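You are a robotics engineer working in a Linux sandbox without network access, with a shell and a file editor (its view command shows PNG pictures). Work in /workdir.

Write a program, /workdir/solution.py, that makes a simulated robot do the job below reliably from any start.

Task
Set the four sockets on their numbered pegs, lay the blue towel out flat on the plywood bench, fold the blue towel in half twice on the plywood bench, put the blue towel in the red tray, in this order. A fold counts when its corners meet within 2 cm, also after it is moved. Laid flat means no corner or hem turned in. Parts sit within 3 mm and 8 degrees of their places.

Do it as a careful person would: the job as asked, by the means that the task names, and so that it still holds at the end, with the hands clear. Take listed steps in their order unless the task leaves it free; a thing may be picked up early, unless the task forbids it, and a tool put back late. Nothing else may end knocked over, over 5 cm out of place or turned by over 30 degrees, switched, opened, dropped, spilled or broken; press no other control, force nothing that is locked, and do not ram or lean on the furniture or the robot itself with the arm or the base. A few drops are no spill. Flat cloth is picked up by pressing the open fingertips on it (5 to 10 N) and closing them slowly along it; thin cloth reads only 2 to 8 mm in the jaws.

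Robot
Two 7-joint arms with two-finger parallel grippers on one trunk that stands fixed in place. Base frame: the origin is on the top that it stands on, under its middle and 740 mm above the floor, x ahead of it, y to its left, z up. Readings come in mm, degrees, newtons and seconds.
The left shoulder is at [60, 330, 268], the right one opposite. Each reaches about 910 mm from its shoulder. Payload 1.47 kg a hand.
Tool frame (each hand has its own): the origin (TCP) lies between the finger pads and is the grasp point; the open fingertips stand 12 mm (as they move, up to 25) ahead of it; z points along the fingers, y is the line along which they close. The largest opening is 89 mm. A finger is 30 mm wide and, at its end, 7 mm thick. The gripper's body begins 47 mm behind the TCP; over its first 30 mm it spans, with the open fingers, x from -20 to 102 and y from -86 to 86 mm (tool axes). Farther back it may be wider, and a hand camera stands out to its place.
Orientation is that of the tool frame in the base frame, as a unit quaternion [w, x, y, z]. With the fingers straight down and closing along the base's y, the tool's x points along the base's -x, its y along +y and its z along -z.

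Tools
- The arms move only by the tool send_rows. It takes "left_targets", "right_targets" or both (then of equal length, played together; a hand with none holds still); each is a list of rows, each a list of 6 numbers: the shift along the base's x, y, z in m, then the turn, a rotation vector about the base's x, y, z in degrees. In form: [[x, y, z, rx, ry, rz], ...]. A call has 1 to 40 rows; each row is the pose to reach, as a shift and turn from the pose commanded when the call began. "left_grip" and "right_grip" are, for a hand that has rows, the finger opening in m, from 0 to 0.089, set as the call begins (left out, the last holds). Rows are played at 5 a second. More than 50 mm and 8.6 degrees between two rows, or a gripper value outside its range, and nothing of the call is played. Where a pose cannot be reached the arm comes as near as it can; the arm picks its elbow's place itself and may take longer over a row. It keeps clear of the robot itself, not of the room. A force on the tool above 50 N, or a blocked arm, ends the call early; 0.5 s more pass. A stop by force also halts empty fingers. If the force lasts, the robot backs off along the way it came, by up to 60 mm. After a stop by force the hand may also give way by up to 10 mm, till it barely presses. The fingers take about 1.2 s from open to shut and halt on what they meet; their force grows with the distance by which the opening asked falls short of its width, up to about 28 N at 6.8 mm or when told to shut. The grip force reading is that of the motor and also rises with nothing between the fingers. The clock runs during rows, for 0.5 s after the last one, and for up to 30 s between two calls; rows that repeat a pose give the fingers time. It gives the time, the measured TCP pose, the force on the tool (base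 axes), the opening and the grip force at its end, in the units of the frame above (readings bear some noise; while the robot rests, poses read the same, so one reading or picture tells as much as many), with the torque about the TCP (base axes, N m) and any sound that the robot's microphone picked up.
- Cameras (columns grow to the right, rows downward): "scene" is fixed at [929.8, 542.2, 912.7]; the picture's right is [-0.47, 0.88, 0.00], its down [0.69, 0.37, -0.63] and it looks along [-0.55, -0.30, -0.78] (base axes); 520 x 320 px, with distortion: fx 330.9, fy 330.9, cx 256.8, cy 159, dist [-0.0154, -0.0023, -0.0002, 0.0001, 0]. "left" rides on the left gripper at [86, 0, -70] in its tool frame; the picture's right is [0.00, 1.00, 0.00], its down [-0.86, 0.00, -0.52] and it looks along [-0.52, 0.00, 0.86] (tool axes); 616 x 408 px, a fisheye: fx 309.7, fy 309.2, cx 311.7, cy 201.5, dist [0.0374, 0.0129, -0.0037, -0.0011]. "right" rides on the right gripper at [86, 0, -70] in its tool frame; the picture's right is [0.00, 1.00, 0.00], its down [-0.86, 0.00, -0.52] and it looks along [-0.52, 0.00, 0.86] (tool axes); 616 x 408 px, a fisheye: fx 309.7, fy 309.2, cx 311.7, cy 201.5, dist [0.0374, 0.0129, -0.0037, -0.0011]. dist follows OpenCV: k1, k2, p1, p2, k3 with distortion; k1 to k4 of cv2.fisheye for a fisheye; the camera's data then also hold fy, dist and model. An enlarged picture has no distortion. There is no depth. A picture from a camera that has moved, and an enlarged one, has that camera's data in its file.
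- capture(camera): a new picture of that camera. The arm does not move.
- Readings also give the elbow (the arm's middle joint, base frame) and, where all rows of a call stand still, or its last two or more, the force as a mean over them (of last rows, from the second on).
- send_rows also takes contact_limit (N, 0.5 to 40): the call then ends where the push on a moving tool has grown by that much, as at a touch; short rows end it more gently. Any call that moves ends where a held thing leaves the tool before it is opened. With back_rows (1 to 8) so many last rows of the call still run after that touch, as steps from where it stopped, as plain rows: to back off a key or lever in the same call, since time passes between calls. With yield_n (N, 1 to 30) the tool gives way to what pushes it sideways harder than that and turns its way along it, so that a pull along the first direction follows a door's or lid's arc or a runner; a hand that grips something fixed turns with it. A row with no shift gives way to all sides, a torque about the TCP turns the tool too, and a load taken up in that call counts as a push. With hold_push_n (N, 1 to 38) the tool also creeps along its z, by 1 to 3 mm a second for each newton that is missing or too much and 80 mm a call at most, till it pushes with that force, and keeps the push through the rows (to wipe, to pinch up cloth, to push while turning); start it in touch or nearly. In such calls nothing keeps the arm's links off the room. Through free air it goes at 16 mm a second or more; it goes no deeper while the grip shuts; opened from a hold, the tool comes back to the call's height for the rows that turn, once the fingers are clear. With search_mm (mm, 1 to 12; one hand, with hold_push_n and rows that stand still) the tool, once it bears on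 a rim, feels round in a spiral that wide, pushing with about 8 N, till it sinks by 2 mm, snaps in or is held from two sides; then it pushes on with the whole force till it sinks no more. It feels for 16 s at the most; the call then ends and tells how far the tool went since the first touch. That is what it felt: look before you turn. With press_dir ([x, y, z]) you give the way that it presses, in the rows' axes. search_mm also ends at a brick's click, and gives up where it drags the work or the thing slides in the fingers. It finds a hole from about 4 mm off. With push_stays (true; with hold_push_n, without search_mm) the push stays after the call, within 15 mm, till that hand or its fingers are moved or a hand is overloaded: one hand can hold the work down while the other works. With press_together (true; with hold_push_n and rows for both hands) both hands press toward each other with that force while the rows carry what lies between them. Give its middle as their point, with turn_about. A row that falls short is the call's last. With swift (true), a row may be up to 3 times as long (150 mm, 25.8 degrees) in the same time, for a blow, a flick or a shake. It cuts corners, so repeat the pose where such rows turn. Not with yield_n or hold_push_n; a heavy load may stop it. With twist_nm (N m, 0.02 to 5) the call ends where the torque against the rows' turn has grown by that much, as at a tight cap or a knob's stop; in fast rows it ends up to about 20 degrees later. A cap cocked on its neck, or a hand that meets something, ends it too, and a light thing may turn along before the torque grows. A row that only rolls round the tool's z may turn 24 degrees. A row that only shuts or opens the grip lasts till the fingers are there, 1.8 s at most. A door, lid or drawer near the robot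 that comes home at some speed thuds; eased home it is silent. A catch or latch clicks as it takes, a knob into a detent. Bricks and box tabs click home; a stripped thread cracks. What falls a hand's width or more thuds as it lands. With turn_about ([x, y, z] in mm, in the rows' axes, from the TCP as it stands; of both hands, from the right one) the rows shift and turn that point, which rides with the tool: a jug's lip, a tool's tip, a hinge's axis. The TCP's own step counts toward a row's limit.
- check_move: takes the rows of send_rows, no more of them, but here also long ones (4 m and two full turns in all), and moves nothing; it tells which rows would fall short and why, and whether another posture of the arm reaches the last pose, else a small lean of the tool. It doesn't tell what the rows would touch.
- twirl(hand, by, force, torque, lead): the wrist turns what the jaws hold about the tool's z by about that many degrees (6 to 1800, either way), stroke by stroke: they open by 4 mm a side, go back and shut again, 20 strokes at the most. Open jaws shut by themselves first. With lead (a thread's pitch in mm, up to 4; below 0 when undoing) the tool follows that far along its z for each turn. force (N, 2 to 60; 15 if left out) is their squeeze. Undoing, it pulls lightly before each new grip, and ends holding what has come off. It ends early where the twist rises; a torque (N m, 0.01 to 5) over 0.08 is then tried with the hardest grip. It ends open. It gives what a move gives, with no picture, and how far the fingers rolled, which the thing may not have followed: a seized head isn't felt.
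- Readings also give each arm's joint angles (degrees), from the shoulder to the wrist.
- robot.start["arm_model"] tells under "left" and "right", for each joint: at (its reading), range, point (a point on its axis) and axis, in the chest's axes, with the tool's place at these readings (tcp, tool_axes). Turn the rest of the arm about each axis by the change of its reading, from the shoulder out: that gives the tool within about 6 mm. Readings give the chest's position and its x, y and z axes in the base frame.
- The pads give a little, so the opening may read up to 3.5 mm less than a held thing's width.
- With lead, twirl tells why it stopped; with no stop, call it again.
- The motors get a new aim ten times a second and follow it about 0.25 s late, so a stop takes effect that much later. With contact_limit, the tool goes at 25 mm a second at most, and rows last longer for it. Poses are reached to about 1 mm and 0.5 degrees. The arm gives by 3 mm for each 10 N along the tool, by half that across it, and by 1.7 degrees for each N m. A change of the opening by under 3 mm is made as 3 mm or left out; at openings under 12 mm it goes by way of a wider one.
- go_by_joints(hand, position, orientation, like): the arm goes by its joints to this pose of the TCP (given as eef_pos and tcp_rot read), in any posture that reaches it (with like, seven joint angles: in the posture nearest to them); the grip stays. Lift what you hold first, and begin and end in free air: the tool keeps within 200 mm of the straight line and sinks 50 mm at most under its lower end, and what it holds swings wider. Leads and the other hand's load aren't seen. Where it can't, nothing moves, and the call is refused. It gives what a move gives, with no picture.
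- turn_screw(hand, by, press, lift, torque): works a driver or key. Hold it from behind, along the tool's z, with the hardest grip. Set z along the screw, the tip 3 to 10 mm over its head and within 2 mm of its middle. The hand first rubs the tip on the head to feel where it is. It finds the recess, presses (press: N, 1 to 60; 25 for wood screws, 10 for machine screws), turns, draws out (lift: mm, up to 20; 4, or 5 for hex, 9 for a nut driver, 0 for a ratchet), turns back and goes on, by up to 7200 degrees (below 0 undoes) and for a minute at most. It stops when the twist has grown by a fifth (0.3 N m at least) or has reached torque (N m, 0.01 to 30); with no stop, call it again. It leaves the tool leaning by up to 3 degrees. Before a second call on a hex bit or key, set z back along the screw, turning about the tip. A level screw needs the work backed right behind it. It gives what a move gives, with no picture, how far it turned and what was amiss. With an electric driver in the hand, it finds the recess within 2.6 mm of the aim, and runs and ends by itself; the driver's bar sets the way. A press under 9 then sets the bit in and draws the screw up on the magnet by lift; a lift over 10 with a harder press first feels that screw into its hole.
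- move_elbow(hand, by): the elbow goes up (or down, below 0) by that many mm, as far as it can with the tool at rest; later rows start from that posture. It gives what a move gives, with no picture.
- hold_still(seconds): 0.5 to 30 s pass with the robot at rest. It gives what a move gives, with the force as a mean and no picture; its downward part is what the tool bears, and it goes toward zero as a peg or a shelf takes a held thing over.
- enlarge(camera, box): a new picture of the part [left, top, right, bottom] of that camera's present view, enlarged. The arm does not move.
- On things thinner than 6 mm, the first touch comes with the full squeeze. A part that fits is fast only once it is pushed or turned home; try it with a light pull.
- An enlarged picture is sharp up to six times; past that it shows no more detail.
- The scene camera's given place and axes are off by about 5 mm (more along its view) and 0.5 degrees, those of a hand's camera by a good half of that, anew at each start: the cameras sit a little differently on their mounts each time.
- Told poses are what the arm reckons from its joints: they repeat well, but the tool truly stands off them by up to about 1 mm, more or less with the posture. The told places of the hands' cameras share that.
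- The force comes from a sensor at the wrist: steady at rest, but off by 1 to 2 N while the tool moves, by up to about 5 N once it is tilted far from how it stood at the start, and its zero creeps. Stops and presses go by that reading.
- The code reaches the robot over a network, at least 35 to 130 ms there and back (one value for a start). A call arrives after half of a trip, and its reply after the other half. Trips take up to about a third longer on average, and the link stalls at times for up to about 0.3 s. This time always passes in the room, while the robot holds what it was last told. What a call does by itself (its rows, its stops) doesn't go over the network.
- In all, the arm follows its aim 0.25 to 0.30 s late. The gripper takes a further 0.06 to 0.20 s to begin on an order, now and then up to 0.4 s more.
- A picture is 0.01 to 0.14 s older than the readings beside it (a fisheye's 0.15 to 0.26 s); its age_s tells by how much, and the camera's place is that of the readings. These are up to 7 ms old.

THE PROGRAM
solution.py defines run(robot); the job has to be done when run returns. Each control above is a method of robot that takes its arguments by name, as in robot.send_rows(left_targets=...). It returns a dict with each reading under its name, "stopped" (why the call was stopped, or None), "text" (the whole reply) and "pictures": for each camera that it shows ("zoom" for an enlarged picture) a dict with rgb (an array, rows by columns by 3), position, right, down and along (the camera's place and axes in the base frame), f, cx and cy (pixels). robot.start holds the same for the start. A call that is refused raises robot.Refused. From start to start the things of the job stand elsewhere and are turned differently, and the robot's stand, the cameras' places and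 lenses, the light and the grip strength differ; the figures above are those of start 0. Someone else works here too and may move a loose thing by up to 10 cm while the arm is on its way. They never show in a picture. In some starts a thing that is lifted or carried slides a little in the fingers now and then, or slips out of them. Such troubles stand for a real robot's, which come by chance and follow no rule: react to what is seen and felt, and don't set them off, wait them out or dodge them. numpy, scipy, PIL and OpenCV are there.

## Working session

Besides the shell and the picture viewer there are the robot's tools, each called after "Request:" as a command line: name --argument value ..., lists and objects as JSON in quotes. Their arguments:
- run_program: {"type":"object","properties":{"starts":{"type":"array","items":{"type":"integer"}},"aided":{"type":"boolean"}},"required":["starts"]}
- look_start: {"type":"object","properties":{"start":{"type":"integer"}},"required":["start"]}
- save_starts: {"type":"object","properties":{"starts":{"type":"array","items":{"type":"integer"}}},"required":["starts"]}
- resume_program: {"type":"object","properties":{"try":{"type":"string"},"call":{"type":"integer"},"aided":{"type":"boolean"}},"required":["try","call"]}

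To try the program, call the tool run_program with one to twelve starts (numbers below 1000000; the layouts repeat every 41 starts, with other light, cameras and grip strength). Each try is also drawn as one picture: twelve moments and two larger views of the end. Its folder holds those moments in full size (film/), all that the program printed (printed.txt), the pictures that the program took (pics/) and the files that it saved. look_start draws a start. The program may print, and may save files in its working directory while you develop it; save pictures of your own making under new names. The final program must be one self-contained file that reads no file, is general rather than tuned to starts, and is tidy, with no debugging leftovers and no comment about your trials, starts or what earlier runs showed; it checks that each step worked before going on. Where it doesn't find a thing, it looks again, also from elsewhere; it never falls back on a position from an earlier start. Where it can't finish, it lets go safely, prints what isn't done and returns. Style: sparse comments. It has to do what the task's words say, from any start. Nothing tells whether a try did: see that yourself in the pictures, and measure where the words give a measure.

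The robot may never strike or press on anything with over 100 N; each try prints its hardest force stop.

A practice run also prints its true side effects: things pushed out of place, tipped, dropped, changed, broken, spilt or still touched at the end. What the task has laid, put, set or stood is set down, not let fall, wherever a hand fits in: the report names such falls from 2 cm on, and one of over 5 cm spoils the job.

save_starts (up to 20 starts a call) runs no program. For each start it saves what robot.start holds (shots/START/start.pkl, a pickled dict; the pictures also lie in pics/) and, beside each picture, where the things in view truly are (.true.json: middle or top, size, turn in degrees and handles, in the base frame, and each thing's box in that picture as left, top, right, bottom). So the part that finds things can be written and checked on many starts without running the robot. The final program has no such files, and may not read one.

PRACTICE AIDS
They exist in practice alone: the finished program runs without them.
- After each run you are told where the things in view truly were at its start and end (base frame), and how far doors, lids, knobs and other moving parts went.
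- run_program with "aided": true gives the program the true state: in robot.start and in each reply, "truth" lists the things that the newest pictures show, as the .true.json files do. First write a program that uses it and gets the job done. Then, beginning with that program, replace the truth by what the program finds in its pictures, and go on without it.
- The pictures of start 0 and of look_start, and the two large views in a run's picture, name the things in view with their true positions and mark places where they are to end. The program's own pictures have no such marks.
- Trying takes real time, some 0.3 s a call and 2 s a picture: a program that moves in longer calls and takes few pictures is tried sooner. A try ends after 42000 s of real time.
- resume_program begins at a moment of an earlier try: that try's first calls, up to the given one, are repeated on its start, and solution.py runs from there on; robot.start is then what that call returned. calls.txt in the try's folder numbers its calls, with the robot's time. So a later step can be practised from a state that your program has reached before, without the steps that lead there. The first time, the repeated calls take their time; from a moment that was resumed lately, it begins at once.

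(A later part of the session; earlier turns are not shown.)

```bash
cd /workdir; python3 sum.py 126; cat src/sockets.py
```

```text
126_start100 !socket 13! END 350.8
126_start101 S@129 #27:25% GM unpinch #40:96%/f0.7 smooth #41:100%/f0.5 fold #45:25%/m6/g[7,12,11,19,16,13] stow #49:26%/m5/g[3,12,16,23,22,17] DONE END 510.1
126_start104 S@121 #27:24% GM unpinch #40:98%/f1.5 flatten #42:99%/f1.3 spread !T is out of reach! #43:99%/f1.4 spread !T is out of reach! #44:99%/f1.4 GM M M M M M !no corner lies open! #82:56% GM unpinch !end late! END 1020.4
126_start106 S@142 #27:24% GM unpinch #40:96%/f0.6 smooth #41:100%/f0.5 fold #45:26%/m8/g[9,9,10,14,12,7] stow #49:25%/m4/g[9,19,23,7,6,14] DONE END 531.0
126_start107 S@205 #38:25% GM M unpinch #60:87%/f5.9 spread unpinch #63:98%/f1.1 flatten #65:98%/f0.6 smooth #66:100%/f0.6 fold #70:26%/m5/g[4,10,10,8,6,7] stow #74:25%/m4/g[9,9,6,13,6,5] DONE END 796.1
126_start109 !socket 17! END 240.9
126_start110 S@134 #27:24% GM unpinch #37:99%/f0.9 smooth #38:98%/f0.5 fold #42:26%/m6/g[3,7,16,18,17,16] stow #46:25%/m6/g[5,9,17,21,22,15] DONE END 495.8
126_start113 !socket 13! END 424.6
126_start114 S@150 #30:25% GM M unpinch #44:93%/f3.3 spread unpinch #47:98%/f0.7 fold !there is no room for T! #50:18% Gcatch !no two corners were found! #76:13% Gcatch !no corner was caught! !end late! END 991.0
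126_start115 S@140 #27:27% GM M unpinch #50:94%/f3.4 spread unpinch #53:99%/f1.3 flatten #55:98%/f0.6 smooth #56:100%/f0.7 fold #60:26%/m7/g[7,10,5,19,13,9] stow #64:25%/m4/g[14,9,10,31,18,23] GM M unpinch !end late! END 1041.0
126_start97 S@109 #27:26% GM unpinch #37:98%/f0.7 smooth #38:100%/f0.5 fold #42:26%/m7/g[14,11,13,14,10,5] stow #46:26%/m4/g[16,19,27,9,13,12] DONE END 468.8
126_start98 S@165 #32:25% GM unpinch #45:93%/f3.5 spread unpinch #48:99%/f0.5 fold !the first fold does not lie true! #52:50%/m23 GM unpinch #62:64% spread !the pinch is empty! #65:64% GM unpinch #75:97%/f1.1 smooth #76:99%/f1.1 fold !end late! END 967.2
TRAVEL = 170.0
GRIP_Z = 36.0
PITCHES = (0, -12, -24, -34, 14)
# Where a hand stands (x, y, z, yaw) to see the bench; the right hand's is the mirror image.
VIEWS = ((330, 520, 400, -90), (480, 220, 360, 0), (330, 260, 400, 90))
MORE_VIEWS = ((420, 200, 260, -70), (300, 150, 230, 0), (520, 330, 300, 50), (240, 570, 260, 90))


def skimming(pitch):
    """The height at which pitched fingers just clear the bench."""
    return 3 + 24 * math.cos(math.radians(pitch)) + 15 * abs(math.sin(math.radians(pitch)))


class Worker:
    def __init__(self, robot):
        self.arms = Arms(robot)
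        self.eyes = Eyes(self.arms)
        self.bench = Bench()

    def side(self, hand):
        return 1 if hand == "left" else -1

    def park(self, hand):
        """Out of the way, in a plain posture."""
        arms, side = self.arms, self.side(hand)
        rest = pose((200, 620 * side), 300, 60 * side)
        if dist(arms.aim[hand], rest) > 5 and not arms.astray(hand):
            arms.withdraw(hand, 110)
            arms.attempt({hand: arms.way(hand, rest, TRAVEL)})
        if dist(arms.aim[hand], rest) > 5 or arms.astray(hand):
            arms.unwind(hand, rest, [-64, -32, 0, 134, 0, 78, 0])
        if dist(arms.aim[hand], rest) > 5:
            arms.unwind(hand, pose(arms.shoulder[hand][:2] + [330, 0], 320, 0), [0, -10, 0, 120, 0, 60, 0])
            arms.attempt({hand: arms.way(hand, rest, TRAVEL)})

    def survey(self, views):
        arms, shots = self.arms, {h: [] for h in HANDS}
        for x, y, z, yaw in views:
            ways = {}
            for hand in HANDS:
                xy = (x, y * self.side(hand))
                goal = pose(xy, z, yaw * self.side(hand), 12 * arms.outward(hand, xy))
                ways[hand] = [arms.here(hand, z=max(arms.aim[hand][2], 230)), goal]
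            arms.attempt(ways, grips={h: OPEN for h in HANDS})
            for hand in HANDS:
                shots[hand].append(self.eyes.take(hand))
        for hand in HANDS:
            if hand not in self.eyes.error:
                self.eyes.learn(hand, shots[hand])
        return [self.eyes.develop(hand, shot) for hand in HANDS for shot in shots[hand]]


class SocketSetter:
    def __init__(self, worker):
        self.worker, self.arms, self.eyes, self.bench = worker, worker.arms, worker.eyes, worker.bench
        self.seated = set()
        self.busy = None
        self.spoilt, self.blind, self.missing = [], [], []

    def set_all(self):
        bench = self.bench
        pictures = self.worker.survey(VIEWS)
        bench.rail = Rail.spot(pictures)
        if bench.rail is None:
            pictures += self.worker.survey(MORE_VIEWS)
            bench.rail = Rail.spot(pictures)
        if bench.rail is None:
            raise Trouble("the pegs were not found")
        bench.draw(pictures)
        self.pictures = pictures
        for k in range(4):
            for xy in bench.candidates(pictures, k)[:1]:
                bench.sockets[k] = Socket(k, at(xy, 0))
        self.measure_rail()
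        order = sorted(range(4), key=lambda k: -dist(bench.sockets[k].foot[:2], bench.rail.middle) if k in bench.sockets else 0)
        for k in 12 * order:
            if k not in self.seated and self.missing.count(k) < 2:
                try:
                    self.step(k)
                except Trouble:
                    if self.busy:
                        self.worker.park(self.busy)
                    self.busy = None
        if len(self.seated) < 4:
            raise Trouble("not on its peg: socket " + ", ".join(str(SIZES[k]) for k in range(4) if k not in self.seated))

    def step(self, k):
        """Finds the socket and brings it one move nearer to its peg."""
        socket = self.locate(k)
        if socket is None:
            self.missing.append(k)
            return
        self.bench.sockets[k] = socket
        if self.sits(socket):
            self.seated.add(k)
            return
        by_tilt = (self.onto_peg, self.passing_on), (self.standing_up, self.rolling_out), (self.laying_down, self.passing_on)
        for moves in by_tilt[round(socket.tilt / 90)]:
            plan = self.choose(socket, moves(socket))
            if plan:
                self.transfer(socket, *plan, to_peg=moves == self.onto_peg)
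                return
        raise Trouble("no way to take the socket")

    def sits(self, socket):
        return (dist(socket.foot[:2], self.bench.rail.peg(socket.k)) < 3.5 and socket.tilt < 5
                and abs(socket.foot[2] - RAIL_TOP) < 2.5)

    def use(self, hand):
        self.worker.park(other(hand))
        if self.arms.astray(hand):
            self.worker.park(hand)
        self.busy = hand

    def switching(self, hand):
        return 0.8 if self.busy == other(hand) else 0.0

    def look_from(self, xy, z, then=None, opening=OPEN):
        """Brings a hand over xy, best one that also reaches the next place."""
        arms, options = self.arms, []
        for hand in HANDS:
            onward = 0 if then is None else min(
                [9.0] + [arms.strain(hand, pitched(then, 48, arms.azimuth(hand, then), p)) for p in PITCHES])
            own = []
            for turn, pitch, back in itertools.product(range(-120, 121, 30), PITCHES[:4], (0, 40)):
                yaw = arms.azimuth(hand, xy) + turn
                p = pitched(xy + back * toward(yaw), z, yaw, pitch)
                cost = min(arms.strain(hand, pitched(xy, GRIP_Z, yaw, pitch)), 20) + arms.strain(hand, p) / 4
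                if cost < math.inf:
                    cost += onward + self.switching(hand) + self.crowding(p, opening) + back / 20
                    cost += 4 * self.bench.lookup(self.bench.cloth, xy + np.outer([20, 30, 40], toward(yaw))).mean()
                    cost += 8 * sum(dist(xy, old) < 30 and abs(wrap(yaw - was)) < 50 for old, was in self.blind)
                    own.append((cost + abs(yaw - arms.aim[hand][3]) / 400, hand, p))
            options += cheapest(own, 6)
        for _ in range(2 if options else 0):
            for _, hand, p in cheapest(options):
                self.use(hand)
                way = arms.way(hand, p, self.hop(hand, p))
                if arms.possible({hand: way}) and not arms.attempt({hand: way}, grips={hand: opening}):
                    return hand
            self.worker.park(hand)
        return None

    def measure_rail(self):
        bench = self.bench
        for k in (1.5, 0.5, 2.5):
            hand = self.look_from(bench.rail.peg(k), 190)
            if hand:
                picture = self.eyes.zoom(hand, at(bench.rail.middle, RAIL_TOP), 115)
                guess = Rail.spot([picture]) or bench.rail
                rail, matched = guess.refined(picture, range(4), (5, 3, 1.5, 0.8), (9, 9, 5, 1))
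                if matched >= 4:
                    bench.rail = rail
                    return

    def locate(self, k):
        bench = self.bench
        last = bench.sockets[k].middle[:2] if k in bench.sockets else None

        def places():
            if last is not None:
                yield last
                hand = self.look_from(last, 280)
                if hand:
                    yield from bench.candidates([self.eyes.look(hand)], k)[:2]
            for views in (VIEWS[1:], MORE_VIEWS):
                self.busy = None
                yield from bench.candidates(self.worker.survey(views), k)[:3]

        for xy in places():
            for _ in range(3):
                hand = self.look_from(xy, 115, bench.rail.peg(k), 2 * RADII[k] + 14)
                if not hand:
                    break
                picture = self.eyes.zoom(hand, at(xy, 15), 48)
                socket = Socket.find(picture, k, xy)
                if socket is None:
                    self.blind.append((xy, self.arms.aim[hand][3]))
                    if picture.sample(Grid(xy, 14, 2).points(), woody(picture).astype(np.float32)).mean() > 0.8:
                        break
                elif dist(socket.middle[:2], xy) < 22:
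                    return socket
                else:
                    xy = socket.middle[:2]
        return None

    def crowding(self, p, opening, without=None):
        """A cost for coming near things; without bound where the hand would touch them, or has failed again and again."""
        points = p[:3] + tool_rot(p).apply(hand_points(opening))
        if (points[:, 2] - self.bench.height(points[:, :2], without, cloth=0)).min() < 1.5:
            return math.inf
        if sum(dist(p, old) < 7 for old in self.spoilt[-12:]) > 2:
            return math.inf
        snug = (points[:, 2] < self.bench.height(points[:, :2], without, 9) + 8).mean()
        on_cloth = (points[:, 2] < 55 * self.bench.lookup(self.bench.cloth, points)).any()
        return 15 * snug + 3 * on_cloth + sum(max(0, 25 - dist(p, old)) / 3 for old in self.spoilt)

    def yaws(self, hand, xy, yaw, period):
        easy = self.arms.easy_yaw(hand, xy, yaw, period)
        return [easy + n * period for n in range(-int(150 / period + 0.5), int(150 / period + 0.5) + 1)]

    def onto_peg(self, socket):
        rail = self.bench.rail
        peg = rail.peg(socket.k)
        for hand, pitch in itertools.product(HANDS, PITCHES):
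            z = GRIP_Z + abs(pitch) / 12
            for yaw in self.yaws(hand, socket.foot, socket.yaw(), 15):
                ends = self.yaws(hand, peg, yaw + rail.yaw - socket.yaw(), 90)
                yield (hand, pitched(socket.foot, socket.foot[2] + z, yaw, pitch), 2 * socket.radius, 14,
                       [pitched(peg, RAIL_TOP + z, end, pitch) for end in ends])

    def passing_on(self, socket):
        """To a place that the other hand reaches as well."""
        places = self.bench.clearing(socket.k, np.array([300.0, 0.0]))
        for hand, pitch in itertools.product(HANDS, PITCHES + (-40, 28)):
            z = GRIP_Z + abs(pitch) / 12
            for yaw, spare in itertools.product(self.yaws(hand, socket.foot, 0, 15), (14, 6)):
                yield (hand, pitched(socket.foot, socket.middle[2] - LENGTH / 2 + z, yaw, pitch), 2 * socket.radius, spare,
                       [pitched(xy, z, self.arms.azimuth(hand, xy), pitch) for xy in places[:3]])

    def standing_up(self, socket):
        """Taken aslant by its sides and swung through a quarter turn."""
        floor = max(0, socket.middle[2] - socket.radius)
        for hand, (turn, pitch, after) in itertools.product(HANDS, ((0, -30, 60), (180, 60, -30))):
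            afar = self.arms.shoulder[hand][:2] + 470 * self.arms.outward(hand, socket.middle)
            places = self.bench.clearing(socket.k, socket.middle[:2])[:3] + self.bench.clearing(socket.k, afar)[:4]
            z = floor + skimming(pitch)
            yaw = self.arms.easy_yaw(hand, socket.middle, heading(socket.axis) + turn)
            grasp = pitched(socket.foot + 33 * socket.axis, z, yaw, pitch)
            ends = [pitched(xy + math.copysign(z - socket.middle[2], turn - 1) * toward(end), 33, end, after)
                    for xy in places for end in self.yaws(hand, xy, 0, 45)]
            yield hand, grasp, 2 * socket.radius, 14, ends

    def laying_down(self, socket):
        """The reverse of standing up, for a socket that is upside down."""
        places = self.bench.clearing(socket.k, socket.middle[:2])[:2] + self.bench.clearing(socket.k, np.array([350.0, 0.0]))[:3]
        for hand, (pitch, after) in itertools.product(HANDS, ((60, -30), (-30, 60))):
            aside = math.copysign(skimming(after) - socket.radius, -pitch)
            ends = [pitched(xy, skimming(after), end, after) for xy in places for end in self.yaws(hand, xy, 0, 45)]
            for yaw in self.yaws(hand, socket.middle, 0, 20):
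                grasp = pitched(socket.middle[:2] + aside * toward(yaw), socket.middle[2] + 14, yaw, pitch)
                yield hand, grasp, 2 * socket.radius, 14, ends

    def rolling_out(self, socket):
        """Taken from above by its sides or its ends and laid where it can be stood up."""
        places = self.bench.clearing(socket.k, socket.middle[:2] + [40, 0])
        floor = max(0, socket.middle[2] - socket.radius)
        for hand, turn, pitch in itertools.product(HANDS, (0, 90, 180, 270), (0, -15)):
            yaw = self.arms.easy_yaw(hand, socket.middle, heading(socket.axis) + turn)
            for shift, spare in itertools.product((0, -7, 7, -13, 13) + (() if turn % 180 else (-21, 21)), (12, 6)):
                xy = socket.middle[:2] + (shift - 24 * math.sin(math.radians(pitch))) * toward(yaw)
                z = 27.5 + abs(pitch) / 5
                ends = [pitched(p, z, self.arms.easy_yaw(hand, p, self.arms.azimuth(hand, p) + turn + a), pitch)
                        for p in places[:4] if dist(p, xy) > 30 for a in (-60, 0, 60)]
                yield hand, pitched(xy, floor + z, yaw, pitch), LENGTH if turn % 180 else 2 * socket.radius, spare, ends

    def carry_way(self, socket, hand, grasp, end, width, over):
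        """From the grasp to just over the end, no higher than it takes to clear what stands between."""
        arms, rot = self.arms, tool_rot(grasp)
        skin = [socket.foot + d * socket.axis + socket.rot.apply(at(socket.radius * toward(a), 0))
                for a in range(0, 360, 30) for d in (0, LENGTH / 2, LENGTH)]
        points = np.r_[hand_points(width), rot.inv().apply(skin - grasp[:3])]
        level = arms.way(hand, end, 999, grasp)[:-1]
        path = level[:1]
        for a, b in zip(level, level[1:]):
            legs = math.ceil(max(dist(a[:2], b[:2]) / 30, (abs(b[3] - a[3]) + dist(a[4:], b[4:])) / 8.3, 1))
            path += list(np.linspace(a, b, 3 * legs + 1)[1:])
        heights = []
        for p in path:
            spots, margin = tool_rot(p).apply(points), min(8, 2 + min(dist(p[:2], q[:2]) for q in (grasp, end)) / 3)
            heights.append(10 + (self.bench.height(p[:2] + spots[:, :2], socket.k, margin) - spots[:, 2]).max())
        heights = ndimage.maximum_filter1d(heights, 7)[::3]
        heights[0], heights[-1] = max(heights[0], grasp[2] + 8), max(heights[-1], end[2] + over)
        heights = np.minimum(np.maximum.accumulate(heights), np.maximum.accumulate(heights[::-1])[::-1])
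        return [raised(p, z - p[2]) for p, z in zip(path[::3], heights)] + [raised(end, over)]

    def choose(self, socket, moves):
        arms, options, known = self.arms, [], {}

        def cost(hand, p, opening):
            key = (hand, opening, *np.round(p, 1))
            if key not in known:
                known[key] = arms.strain(hand, p)
                if known[key] < math.inf:
                    known[key] += self.crowding(p, opening, socket.k)
            return known[key]

        for hand, grasp, width, spare, ends in moves:
            first = cost(hand, grasp, width + spare) + self.switching(hand) + abs(grasp[3] - arms.aim[hand][3]) / 400
            first += 6 / spare + dist(grasp[:2], socket.middle[:2]) / 20
            for end in ends if first < math.inf else ():
                total = first + cost(hand, end, width + 8) + abs(end[3] - grasp[3]) / 300 + dist(end[:2], grasp[:2]) / 400
                options.append((total, hand, grasp, width, spare, end))
        refused = set()
        for _, hand, grasp, width, spare, end in cheapest(options):
            keys = (hand, *np.round(grasp)), (hand, *np.round(end))
            if len(refused) > 24:
                break
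            if refused.isdisjoint(keys):
                self.use(hand)
                way = arms.way(hand, grasp, self.hop(hand, grasp)) + [raised(grasp, z) for z in (6, 12, 20)]
                if not arms.possible({hand: way}):
                    refused.add(keys[0])
                elif not arms.possible({hand: way + self.carry_way(socket, hand, grasp, end, width, 20) + [end]}):
                    refused.add(keys[1])
                else:
                    return hand, grasp, width, spare, end
        return None

    def hop(self, hand, goal):
        return 115 if dist(self.arms.aim[hand][:2], goal[:2]) < 60 else TRAVEL

    def transfer(self, socket, hand, grasp, width, spare, end, to_peg):
        arms, k = self.arms, socket.k
        peg = self.bench.rail.peg(k)
        self.spoilt.append(grasp)
        arms.move(hand, *arms.way(hand, raised(grasp, 30), self.hop(hand, grasp)), grip=width + spare)
        if not arms.attempt({hand: [grasp]}, contact_limit=8) or arms.pos(hand)[2] < grasp[2] + 3:
            arms.grip(hand, 0)
        if abs(arms.width(hand) - width) < 3:
            grasp = arms.aim[hand]
            try:
                arms.follow({hand: self.carry_way(socket, hand, grasp, end, width, 40 if to_peg else 8)}, speed=75)
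                if to_peg:
                    self.insert(self.moved(socket, grasp, arms.aim[hand]), hand)
                else:
                    self.set_down(hand, end)
            except Trouble:
                if arms.width(hand) > width - 4:
                    self.put_back(self.moved(socket, grasp, arms.aim[hand]), hand, grasp, width)
            socket = self.moved(socket, grasp, arms.aim[hand])
            self.bench.sockets[k] = socket if arms.width(hand) > width - 4 else Socket(k, at(socket.middle, 0))
        arms.grip(hand, max(arms.width(hand), width) + 8)
        arms.withdraw(hand, 115)
        if to_peg and dist(socket.foot[:2], peg) < 8:
            picture = self.eyes.zoom(hand, at(peg, 30), 40)
            seen, mark = Socket(k, at(peg, RAIL_TOP)).fitted(picture, (2.5, 1.2, 0.6), (3, 3, 2), (2, 2, 0.01))
            if mark > 0.55 and self.sits(seen):
                self.bench.sockets[k] = seen
                self.seated.add(k)

    def moved(self, socket, old, new):
        return socket.carried(tool_rot(new) * tool_rot(old).inv(), old[:3], new[:3])

    def set_down(self, hand, end):
        self.arms.attempt({hand: [raised(end, -4)]}, contact_limit=3)

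    def put_back(self, socket, hand, place, width):
        arms = self.arms
        if dist(arms.aim[hand][:2], place[:2]) > 5:
            arms.attempt({hand: self.carry_way(socket, hand, arms.aim[hand], place, width, 8)}, speed=75)
        self.set_down(hand, arms.here(hand, z=place[2]))

    def held(self, socket, hand, picture):
        """Its pose in the fingers, where it may have slid or tipped."""
        rot, tcp = self.arms.rot(hand), self.arms.pos(hand)
        jaws = rot.apply([0, 1, 0])
        socket = Socket(socket.k, socket.foot - ((socket.foot - tcp) @ jaws) * jaws, socket.rot)
        best, mark = socket.refined(picture, (1.5, 0.8, 0.5), (0.8, 0.8, 0.5), (0.7, 0.7, 0.01))
        patches = [m[2] for m in marks(picture, socket.k, socket.foot[2] + 10) if dist(m[0], socket.foot[:2]) < 30]
        for tip, drop in itertools.product((0, -7, 7, -15, 15, -25, 25), (0, 6, 12)) if patches else ():
            if mark > 0.8:
                break
            guess = socket.carried(Rotation.from_rotvec(tip * jaws, degrees=True), socket.middle, socket.middle - drop * UP)
            guess = guess.band_match(picture, max(patches, key=len))[0]
            guess, score = guess.refined(picture, (3, 1.5, 0.8, 0.5), (4, 4, 4), (5, 5, 0.01))
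            if score > mark + 0.03:
                best, mark = guess, score
        return best if mark > 0.5 else socket

    def insert(self, socket, hand):
        arms, bench, k = self.arms, self.bench, socket.k
        over = arms.aim[hand]
        for _ in range(2):
            picture = self.eyes.zoom(hand, (socket.middle + at(bench.rail.peg(k), RAIL_TOP)) / 2, 55)
            socket = self.held(socket, hand, picture)
            bare = [j for j in range(4) if j not in self.seated]
            rail, matched = bench.rail.refined(picture, bare, (2.5, 1.2, 0.6), (3, 3, 0.4, 0.7))
            if matched:
                bench.rail = rail
            upright = Rotation.align_vectors([UP], [socket.axis])[0]
            spin = wrap(bench.rail.yaw - heading((upright * socket.rot).apply([1, 0, 0])), 90)
            turn = Rotation.from_euler("z", spin, degrees=True) * upright
            now = arms.aim[hand]
            home = at(bench.rail.peg(k), RAIL_TOP + bench.rail.lift) + turn.apply(now[:3] - socket.foot)
            home = pose_of(home, turn * tool_rot(now), now[3])
            arms.move(hand, raised(home, 36), raised(home, 18), speed=80)
            arms.attempt({hand: [raised(home, -4)]}, contact_limit=12)
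            if arms.pos(hand)[2] > home[2] + 2 and arms.width(hand) > 15:
                arms.send({hand: [arms.aim[hand]] * 3}, hold_push_n=14, search_mm=4, press_dir=[0, 0, -1])
            if arms.pos(hand)[2] < home[2] + 2.5 or arms.width(hand) < 15:
                return
            arms.move(hand, arms.here(hand, z=over[2]), over, speed=80)
            socket = self.moved(socket, now, over)
        raise Trouble("the socket does not go on")
```

```bash
cd /workdir && grep -v "look_from\|impossible" runs/126_start100/log.txt | cut -c1-250 | sed 's/stopped in row [0-9]* ([a-z]* hand): the force on the tool changed by as much as was asked; the commanded pose now lies on the row.s line, as far along as t*h*/TOUCH/' | awk 'length>0' | head -120
```

```text
    {'left': 89.0, 'right': 89.0}  l t 4.4 [357.2 514.4 358.7] [25.  6.  4.] F [-0.1  0.1  0.2] w 88.7 0.0 q [-29 -30  -2 125  -2  78  -6] ez 547.1
    {'left': 89.0, 'right': 89.0}  r t 4.4 [ 355.3 -283.9  370.6] [128.   6.  -4.] F [-0.1 -0.4  0.1] w 88.7 0.0 q [  23  -38   -6  128   -9   86 -110] ez 530.3
    {'left': 89.0, 'right': 89.0}  l t 11.9 [480.  219.3 359.6] [ 0. 12. -3.] F [ 0.  -0.1 -0.2] w 88.7 0.1 q [-11 -20  21 117   9  70   8] ez 559.9
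    {'left': 89.0, 'right': 89.0}  r t 11.9 [ 480.4 -219.4  360.3] [ 0. 12.  3.] F [ 0.  -0.2  0.1] w 88.7 0.1 q [ -3 -19  15 117   6  70  10] ez 562.1
    {'left': 89.0, 'right': 89.0}  l t 16.0 [330.  259.8 400.5] [90. 12. -3.] F [-0.1 -0.3  0.1] w 88.7 0.0 q [-28 -53  21 128  22  91  80] ez 485.0
    {'left': 89.0, 'right': 89.0}  r t 16.0 [ 330.1 -260.1  400.1] [-90.  12.   3.] F [-0.3 -0.4  0.1] w 88.7 0.2 q [-21 -51  18 129  19  89  84] ez 491.0
    {'right': 89.0}  r t 26.9 [ 166.3 -147.2  221. ] [45. -2. -9.] F [ 0.1 -0.4  0.4] w 88.7 0.2 q [ 33 -50  23 154  13  83   0] ez 492.1
[29.1 #7 cpu0.1] refined  -> (Rail([ 133.3 -135.2] 135.0 -0.1), 8)
    {'left': 49.0}  l t 39.1 [104.2 166.5 177.7] [-78.  -2.  23.] F [-0.5  0.4  0.1] w 48.8 0.0 q [ 46 -45  30 157  12  86 -17] ez 507.0
[42.4 #8 cpu0.2] find (3, [ 70.3 185.3]) -> S3([ 64.6 183.9  -1.1] tilt 0.3 yaw -94.5)
[42.4 #8 cpu0.4] locate (3) -> S3([ 64.6 183.9  -1.1] tilt 0.3 yaw -94.5)
[42.4 #8 cpu0.1] choose (S3([ 64.6 183.9  -1.1] tilt 0.3 yaw -94.5), generator) -> (left, [ 64.6 183.9  37.7 -19.5 -32.   11.4], 34.79, 14, [ 78.1 -80.   50.8  30.  -29.5 -17. ])
    {'left': 48.79}  l t 46.0 [ 64.5 183.6  67.3] [-20. -32.  11.] F [ 0.   1.  -0.5] w 48.8 0.0 q [ 32 -29  30 172  35  69  13] ez 545.8
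     {'contact_limit': 8} l t 47.7 [ 64.1 183.9  37.6] [-20. -32.  11.] F [-0.1  1.  -0.3] w 48.8 0.0 q [ 32 -20  32 172  37  59  11] ez 559.0
    {'left': 0}  l t 49.1 [ 64.  183.9  37.6] [-20. -32.  11.] F [-0.1  0.7 -0.2] w 34.0 28.1 q [ 32 -20  32 172  37  59  11] ez 559.0
[56.5 #9 cpu0.1] held (S3([ 78.1 -80.   52. ] tilt 0.3 yaw -45.0), left, P) -> S3([ 78.6 -80.5  52.8] tilt 0.4 yaw -45.0)
[56.5 #9 cpu0.0] refined  -> (Rail([ 133.2 -135.9] 135.1 -0.2), 4)
   HALT TOUCH  {'contact_limit': 12} l t 59.6 [ 77.3 -81.3  49.1] [ 30. -29. -17.] F [-0.1  0.9 -0.4] w 3
    {'left': 42.79}  l t 60.6 [ 77.3 -81.3  49. ] [ 30. -29. -17.] F [ 0.7  0.4 -1. ] w 42.8 0.1 q [ 31  12  46 145  57  29  55] ez 548.0
    {'right': 37.0}  r t 73.7 [403.1 -33.5 115.7] [41.  0.  0.] F [ 0.1 -0.5  0.2] w 37.2 0.0 q [ 18   7  23 129  -4  45   3] ez 553.1
[74.7 #11 cpu0.1] find (0, [403.1 -34.1]) -> S0([402.4 -34.5   0.1] tilt 0.1 yaw 30.2)
[74.7 #11 cpu0.4] locate (0) -> S0([402.4 -34.5   0.1] tilt 0.1 yaw 30.2)
[74.7 #11 cpu0.4] choose (S0([402.4 -34.5   0.1] tilt 0.1 yaw 30.2), generator) -> (right, [402.4 -34.5  37.1  30.2 -10.4  -6. ], 22.86, 14, [ 188.5 -190.9   49.    45.1   -8.5   -8.5])
    {'right': 36.861999999999995}  r t 77.0 [402.  -34.5  67.8] [ 30. -10.  -6.] F [0.3 0.1 0.5] w 37.2 0.1 q [ 20  20  21 120  -6  54  14] ez 526.9
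     {'contact_limit': 8} r t 78.8 [402.5 -34.2  37.6] [ 30. -10.  -6.] F [-0.1  0.3  0.5] w 37.2 0.0 q [ 21  23  20 120  -8  49  15] ez 516.9
    {'right': 0}  r t 80.1 [402.2 -34.2  37.4] [ 30. -10.  -6.] F [-0.2  0.2  0.8] w 22.8 27.9 q [ 21  23  20 120  -8  49  15] ez 516.9
[86.2 #12 cpu2.1] held (S0([ 188.5 -190.9   52. ] tilt 0.1 yaw 45.1), right, P) -> S0([ 185.4 -194.4   46. ] tilt 4.9 yaw 45.1)
[86.2 #12 cpu0.1] refined  -> (Rail([ 133.4 -135.8] 135.1 -0.1), 4)
   HALT TOUCH  {'contact_limit': 12} r t 91.1 [ 194.6 -185.2   62.3] [ 45. -12. -12.] F [0.  0.3 0. ] w 2
   HALT stopped in row 3 (right hand): it sank and bears again, or is held from two sides; the commanded pose is now the measured one  {'hold_push_n': 14, 'search_mm': 4, 'press_dir': [0, 0, -1]} r t 95.3 [ 193.2 -186.8   55.4] [ 45. -12. -12.] F [0.
    {'right': 30.862}  r t 96.3 [ 193.2 -186.9   55.3] [ 45. -12. -12.] F [0.  0.1 1.1] w 30.8 0.1 q [ 26 -23  24 168  13  50  -8] ez 556.9
    {'right': 42.0}  r t 102.8 [117.6 100.4 114.4] [-38. -27.  21.] F [0.7 1.3 0.4] w 42.0 0.1 q [ 28   0  44 142  55  40  65] ez 560.9
[103.9 #14 cpu0.1] find (2, [117.9  99.8]) -> S2([114.3  97.1  -0.3] tilt 0.1 yaw -18.2)
[103.9 #14 cpu0.3] locate (2) -> S2([114.3  97.1  -0.3] tilt 0.1 yaw -18.2)
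[103.9 #14 cpu0.4] choose (S2([114.3  97.1  -0.3] tilt 0.1 yaw -18.2), generator) -> (right, [114.3  97.1  37.7 -48.2 -16.   17.9], 27.83, 14, [ 115.  -117.4   50.   105.1    6.2  -23.2])
    {'right': 41.832}  r t 106.2 [113.9  97.6  67.2] [-48. -16.  18.] F [0.6 0.5 0.4] w 42.0 0.1 q [ 31   7  48 146  44  20  86] ez 554.0
     {'contact_limit': 8} r t 108.0 [114.3  97.4  37.5] [-48. -16.  18.] F [0.9 0.8 0.5] w 42.0 0.1 q [ 33  14  47 146  42  13  85] ez 543.0
    {'right': 0}  r t 109.3 [114.2  97.2  37.2] [-48. -16.  18.] F [0.9 0.6 0.6] w 27.6 28.3 q [ 33  15  47 146  42  13  85] ez 543.0
[117.1 #15 cpu0.1] held (S2([ 115.  -117.4   52. ] tilt 0.1 yaw 135.1), right, P) -> S2([ 115.7 -117.5   51.8] tilt 0.1 yaw 135.1)
[117.1 #15 cpu0.1] refined  -> (Rail([ 133.7 -136.5] 135.1 -0.7), 2)
   HALT TOUCH  {'contact_limit': 12} r t 120.2 [ 115.  -117.9   49. ] [105.   6. -23.] F [-0.9 -1.   1.6]
    {'right': 35.832}  r t 121.4 [ 115.  -117.9   49. ] [105.   6. -23.] F [-0.9 -0.3  1.3] w 35.5 0.1 q [ 42 -12  43 160  -1  51 -22] ez 563.0
    {'right': 39.0}  r t 126.8 [214.3   3.  115.3] [65.  0.  0.] F [0.  0.2 0.3] w 38.8 0.0 q [ 32 -11  33 147   9  43  -7] ez 564.0
[127.8 #17 cpu0.5] find (1, [214.7   3.2]) -> S1([212.8   4.8   0.2] tilt 0.1 yaw 19.0)
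[127.8 #17 cpu0.7] locate (1) -> S1([212.8   4.8   0.2] tilt 0.1 yaw 19.0)
[127.8 #17 cpu0.3] choose (S1([212.8   4.8   0.2] tilt 0.1 yaw 19.0), generator) -> (right, [212.8   4.8  37.2  64.   -5.3 -10.8], 24.85, 14, [ 152.1 -154.8   49.    90.1    0.   -12. ])
    {'right': 38.85}  r t 130.4 [212.1   4.6  67.3] [ 64.  -5. -11.] F [-0.4 -0.4  0.4] w 38.8 0.1 q [ 31   6  35 138  -5  48   5] ez 554.1
     {'contact_limit': 8} r t 132.1 [212.2   4.7  37. ] [ 64.  -5. -11.] F [-0.3  0.1  0.7] w 38.8 0.2 q [ 32  12  33 139  -9  44   8] ez 546.0
    {'right': 0}  r t 133.3 [212.3   4.7  37.1] [ 64.  -5. -11.] F [0.1 0.  0.8] w 25.3 27.4 q [ 32  12  33 139  -9  44   8] ez 546.0
[137.9 #18 cpu0.1] held (S1([ 152.1 -154.8   52. ] tilt 0.1 yaw 45.1), right, P) -> S1([ 152.1 -155.6   51.2] tilt 0.4 yaw 45.1)
[137.9 #18 cpu0.1] refined  -> (Rail([ 133.3 -136.5] 134.7 -1.2), 2)
   HALT TOUCH  {'contact_limit': 12} r t 141.0 [ 151.1 -153.9   48.6] [ 90.   0. -11.] F [-0.4 -0.5  0.9]
    {'right': 33.3}  r t 142.3 [ 151.1 -153.8   48.6] [ 90.   0. -11.] F [-0.3  0.3  0.7] w 33.2 0.0 q [ 42 -28  30 173  14  43 -32] ez 547.9
    {'right': 37.0}  r t 145.8 [ 191.9 -187.9  115.5] [ 77.  -5. -23.] F [-0.4  0.2  0.9] w 37.2 0.0 q [ 31 -29  26 161   3  68 -27] ez 547.1
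[147.0 #20 cpu0.2] find (0, [ 192.1 -187.8]) -> None
    {'right': 37.0}  r t 149.6 [ 192.2 -188.8  115.7] [ 17. -23.  -7.] F [0.2 0.8 0.7] w 37.2 0.1 q [ 18 -28  20 160  17  71   7] ez 550.1
[150.7 #21 cpu0.1] find (0, [ 192.1 -187.8]) -> None
    {'right': 37.0}  r t 153.2 [ 192.6 -188.5  115.4] [-43. -25.  23.] F [0.6 0.9 0.1] w 37.2 0.1 q [  5 -36  10 170  36  72  36] ez 535.9
[154.3 #22 cpu1.7] find (0, [ 192.1 -187.8]) -> None
    {'right': 89.0}  r t 159.7 [ 192.2 -187.8  211.5] [62.  4. -4.] F [-0.2 -0.3  0.3] w 88.7 0.0 q [ 34 -63  16 163   8  79 -22] ez 445.9
    {'left': 89.0, 'right': 89.0}  l t 168.3 [464.2 243.5 356.9] [ 3. 11. -3.] F [-0.1 -0.5 -0.4] w 88.7 0.0 q [ -1 -22  10 120   5  70  11] ez 559.0
    {'left': 89.0, 'right': 89.0}  r t 168.3 [ 463.9 -218.1  355.4] [ 8. 12.  2.] F [-0.5 -0.4  0.3] w 88.7 0.1 q [ 10 -21   5 121   0  69   7] ez 559.9
    {'left': 89.0, 'right': 89.0}  l t 173.9 [330.6 260.8 400.2] [90. 12. -3.] F [-0.5 -0.8 -0.3] w 88.7 0.0 q [-17 -50  16 129  16  88  86] ez 494.9
    {'left': 89.0, 'right': 89.0}  r t 173.9 [ 329.6 -259.9  400.1] [-90.  12.   3.] F [-0.3 -0.7  0.3] w 88.7 0.1 q [-10 -49  13 130  13  87  90] ez 499.0
    {'right': 37.0}  r t 181.7 [ 239.9 -209.2  260.1] [ 48.  20. -13.] F [-0.8 -0.9  0.6] w 37.6 0.1 q [ 40 -62  14 159 -11  78   0] ez 450.8
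[186.3 #28 cpu1.6] find (0, [ 179.9 -198.7]) -> None
    {'right': 37.0}  r t 190.3 [ 180.3 -198.8  115.1] [ 78.  -5. -23.] F [-0.7 -0.1  0.9] w 37.6 0.0 q [ 50 -30   8 163  -5  70 -19] ez 547.0
[191.3 #29 cpu0.2] find (0, [ 179.9 -198.7]) -> None
    {'right': 37.0}  r t 194.1 [ 179.8 -199.4  115. ] [ 18. -23.  -7.] F [-0.2  0.8  0.6] w 37.6 0.1 q [ 36 -30   1 163   9  70  15] ez 548.0
[195.2 #30 cpu0.2] find (0, [ 179.9 -198.7]) -> None
    {'left': 89.0, 'right': 89.0}  l t 199.8 [420.6 200.5 260.1] [-70.  11.  -4.] F [-0.4 -0.2 -0.7] w 88.7 0.0 q [ 40 -28 -18 140 -11  56 -41] ez 550.0
    {'left': 89.0, 'right': 89.0}  r t 199.8 [ 420.3 -199.9  260. ] [70. 11.  4.] F [-0.7  0.   0.5] w 88.7 0.1 q [ 41 -28 -18 140 -12  56 -41] ez 549.1
    {'left': 89.0, 'right': 89.0}  l t 203.6 [300.2 150.5 230. ] [ 0. 10. -7.] F [-0.4 -0.9 -0.4] w 88.7 0.0 q [ 30 -46   6 157   6  57  32] ez 510.0
    {'left': 89.0, 'right': 89.0}  r t 203.6 [ 299.5 -150.2  230.4] [ 0. 10.  7.] F [-0.5 -0.4  0.5] w 88.7 0.1 q [ 31 -46   5 157   5  57  32] ez 509.9
    {'left': 89.0, 'right': 89.0}  l t 207.4 [519.7 330.3 300.4] [50. 12.  0.] F [-0.5 -0.6 -0.3] w 88.7 0.1 q [  6 -13  -5 122  -2  59  51] ez 564.9
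    {'left': 89.0, 'right': 89.0}  r t 207.4 [ 519.9 -329.4  300.3] [-50.  12.   0.] F [-0.8 -0.9  0.1] w 88.7 0.0 q [  8 -13  -8 122  -2  59  51] ez 565.2
    {'left': 89.0, 'right': 89.0}  l t 211.5 [241.  570.6 259.8] [90.  7. 10.] F [-0.9  0.1 -0.4] w 88.7 0.1 q [-24 -50 -23 152 -22  66  56] ez 491.9
    {'left': 89.0, 'right': 89.0}  r t 211.5 [ 240.  -570.8  259.9] [-90.   7. -10.] F [-0.7 -0.9  0.4] w 88.7 0.0 q [-23 -51 -24 152 -23  66  57] ez 490.1
    {'right': 37.0}  r t 218.4 [ 173.6 -202.5  114.9] [-42. -25.  23.] F [0.4 1.  0.5] w 37.6 0.0 q [ 19 -42  -8 174  24  70  43] ez 521.0
[219.5 #39 cpu1.0] find (0, [ 174.4 -201.9]) -> None
    {'right': 37.0}  r t 224.1 [ 174.7 -202.3  114.7] [63.  4. -4.] F [-0.4 -0.4  0.5] w 37.6 0.1 q [ 51 -65   5 180  -1  66 -10] ez 438.0
[227.7 #40 cpu1.3] find (0, [ 174.4 -201.9]) -> None
    {'right': 37.0}  r t 231.3 [ 174.8 -202.   115.1] [ 78.  -5. -23.] F [-0.9  0.2  1.1] w 37.6 0.1 q [ 51 -32   7 164  -5  70 -19] ez 544.0
[232.4 #41 cpu0.1] find (0, [ 174.4 -201.9]) -> None
    {'right': 37.0}  r t 234.9 [ 188.4 -166.2  114.5] [142.  27. -21.] F [-1.7 -1.2  1.2] w 37.6 0.2 q [ 67 -33  16 169 -24  63 -48] ez 540.9
[236.0 #42 cpu2.1] find (0, [ 188.6 -166. ]) -> None
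    {'right': 37.0}  r t 240.6 [ 188.5 -166.3  115.6] [ 82.  -2. -12.] F [-0.2  0.3  0.8] w 37.6 0.1 q [ 54 -36   3 167  -4  60 -24] ez 536.1
[241.6 #43 cpu0.1] find (0, [ 188.6 -166. ]) -> None
    {'right': 37.0}  r t 244.3 [ 188.2 -167.   114.7] [ 22. -11.  -4.] F [-0.4  0.2  0.6] w 37.6 0.1 q [ 41 -36   7 167  10  61  17] ez 535.0
[245.4 #44 cpu0.5] find (0, [ 188.6 -166. ]) -> None
[245.4 #44 cpu12.2] locate (0) -> None
    {'right': 37.0}  r t 248.6 [ 192.  -188.6  114.9] [-43. -25.  23.] F [0.7 0.7 0.6] w 37.6 0.0 q [ 23 -36  -9 171  26  66  44] ez 535.0
[249.6 #45 cpu1.3] find (0, [ 192.1 -187.8]) -> None
    {'right': 37.0}  r t 253.4 [ 192.2 -188.1  114.6] [ 17. -23.  -7.] F [0.5 0.9 0.8] w 37.6 0.0 q [ 37 -26   1 161   9  69  15] ez 553.9
[254.5 #46 cpu0.2] find (0, [ 192.1 -187.8]) -> None
    {'right': 37.0}  r t 257.1 [ 192.2 -188.1  114.8] [-43. -25.  23.] F [0.4 1.  0.7] w 37.6 0.1 q [ 23 -36  -9 171  26  66  44] ez 535.1
[258.1 #47 cpu2.1] find (0, [ 192.1 -187.8]) -> None
    {'right': 89.0}  r t 263.9 [ 191.6 -187.9  211.1] [62.  4. -4.] F [-0.2 -0.1  0.4] w 88.7 0.0 q [ 50 -61   3 163  -3  78 -10] ez 456.8
    {'left': 89.0, 'right': 89.0}  l t 272.3 [464.2 243.3 356.9] [ 3. 11. -3.] F [-0.1 -0.4 -0.5] w 88.7 0.0 q [ 19 -22  -6 120  -2  70  17] ez 559.0
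    {'left': 89.0, 'right': 89.0}  r t 272.3 [ 463.7 -218.1  355.4] [ 8. 12.  2.] F [-0.4 -0.8  0.4] w 88.7 0.1 q [ 35 -22 -15 120  -8  69  14] ez 559.2
    {'left': 89.0, 'right': 89.0}  l t 277.9 [329.7 261.1 400.4] [90. 12. -3.] F [-0.3 -0.5 -0.3] w 88.7 0.1 q [  1 -47   7 130   7  86  96] ez 505.2
    {'left': 89.0, 'right': 89.0}  r t 277.9 [ 330.1 -260.2  400.3] [-90.  12.   3.] F [-0.3 -0.2  0.3] w 88.7 0.1 q [ 12 -47   1 130   1  85 103] ez 507.1
    {'right': 37.0}  r t 286.0 [ 240.  -208.6  260.8] [ 48.  20. -13.] F [-1.4 -1.   1. ] w 36.5 0.0 q [ 58 -60   2 158 -22  83  13] ez 460.9
[290.6 #53 cpu1.3] find (0, [ 179.3 -198.7]) -> None
    {'right': 37.0}  r t 294.4 [ 179.7 -199.6  115. ] [ 78.  -5. -23.] F [-0.5  0.3  1. ] w 36.5 0.1 q [ 70 -31 -12 163 -14  71 -11] ez 546.0
[295.4 #54 cpu0.1] find (0, [ 179.3 -198.7]) -> None
    {'right': 37.0}  r t 297.9 [ 179.9 -198.7  114.9] [ 18. -23.  -7.] F [1.  1.  0.9] w 36.5 0.1 q [ 56 -32 -19 163   0  70  24] ez 543.0
[299.0 #55 cpu0.2] find (0, [ 179.3 -198.7]) -> None
    {'left': 89.0, 'right': 89.0}  l t 303.8 [420.5 200.2 260.1] [-70.  11.  -4.] F [-0.3 -0.6 -0.5] w 88.7 0.1 q [ 65 -36 -38 140 -27  60 -28] ez 530.1
    {'left': 89.0, 'right': 89.0}  r t 303.8 [ 420.1 -200.3  260. ] [70. 11.  4.] F [-0.5 -0.5  0.6] w 88.7 0.1 q [ 64 -35 -38 139 -26  60 -29] ez 532.9
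    {'left': 89.0, 'right': 89.0}  l t 307.4 [300.5 151.5 230. ] [ 0. 10. -7.] F [-0.5 -0.9 -0.6] w 88.7 0.0 q [ 50 -47 -12 157 -11  57  46] ez 506.1
    {'left': 89.0, 'right': 89.0}  r t 307.4 [ 299.7 -150.2  230.1] [ 0. 10.  7.] F [ 0.  -0.2  0.3] w 88.7 0.1 q [ 49 -46 -11 157 -10  57  45] ez 508.0
    {'left': 89.0, 'right': 89.0}  l t 311.3 [520.5 331.3 300.6] [50. 12.  0.] F [-0.7 -0.8 -0.5] w 88.7 0.1 q [ 32 -15 -29 122  -9  59  57] ez 563.1
    {'left': 89.0, 'right': 89.0}  r t 311.3 [ 519.6 -329.4  300.2] [-50.  12.   0.] F [-0.7 -0.4  0.3] w 88.7 0.1 q [ 31 -15 -28 122  -8  59  56] ez 562.9
    {'left': 89.0, 'right': 89.0}  l t 314.7 [240.1 571.2 259.9] [90.  7. 10.] F [-0.7 -0.7 -0.3] w 88.7 0.1 q [ -5 -59 -35 150 -36  74  70] ez 457.0
    {'left': 89.0, 'right': 89.0}  r t 314.7 [ 237.8 -569.8  259.4] [-90.   7. -10.] F [-0.2 -0.3  0.4] w 88.7 0.1 q [ -6 -59 -35 151 -35  74  68] ez 454.8
    {'right': 37.0}  r t 322.6 [ 282.2 -283.4  202.6] [ 57.  19. -18.] F [-1.  -0.5  1.1] w 36.9 0.1 q [ 51 -63 -11 168 -37  78  -2] ez 446.0
[327.1 #64 cpu1.6] find (0, [ 174.1 -202.1]) -> None
    {'right': 37.0}  r t 331.1 [ 174.5 -201.8  115.9] [ 78.  -5. -23.] F [-0.5  0.4  1.2] w 36.9 0.0 q [ 69 -32 -12 164 -14  72 -10] ez 544.1
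[332.2 #65 cpu0.2] find (0, [ 174.1 -202.1]) -> None
```

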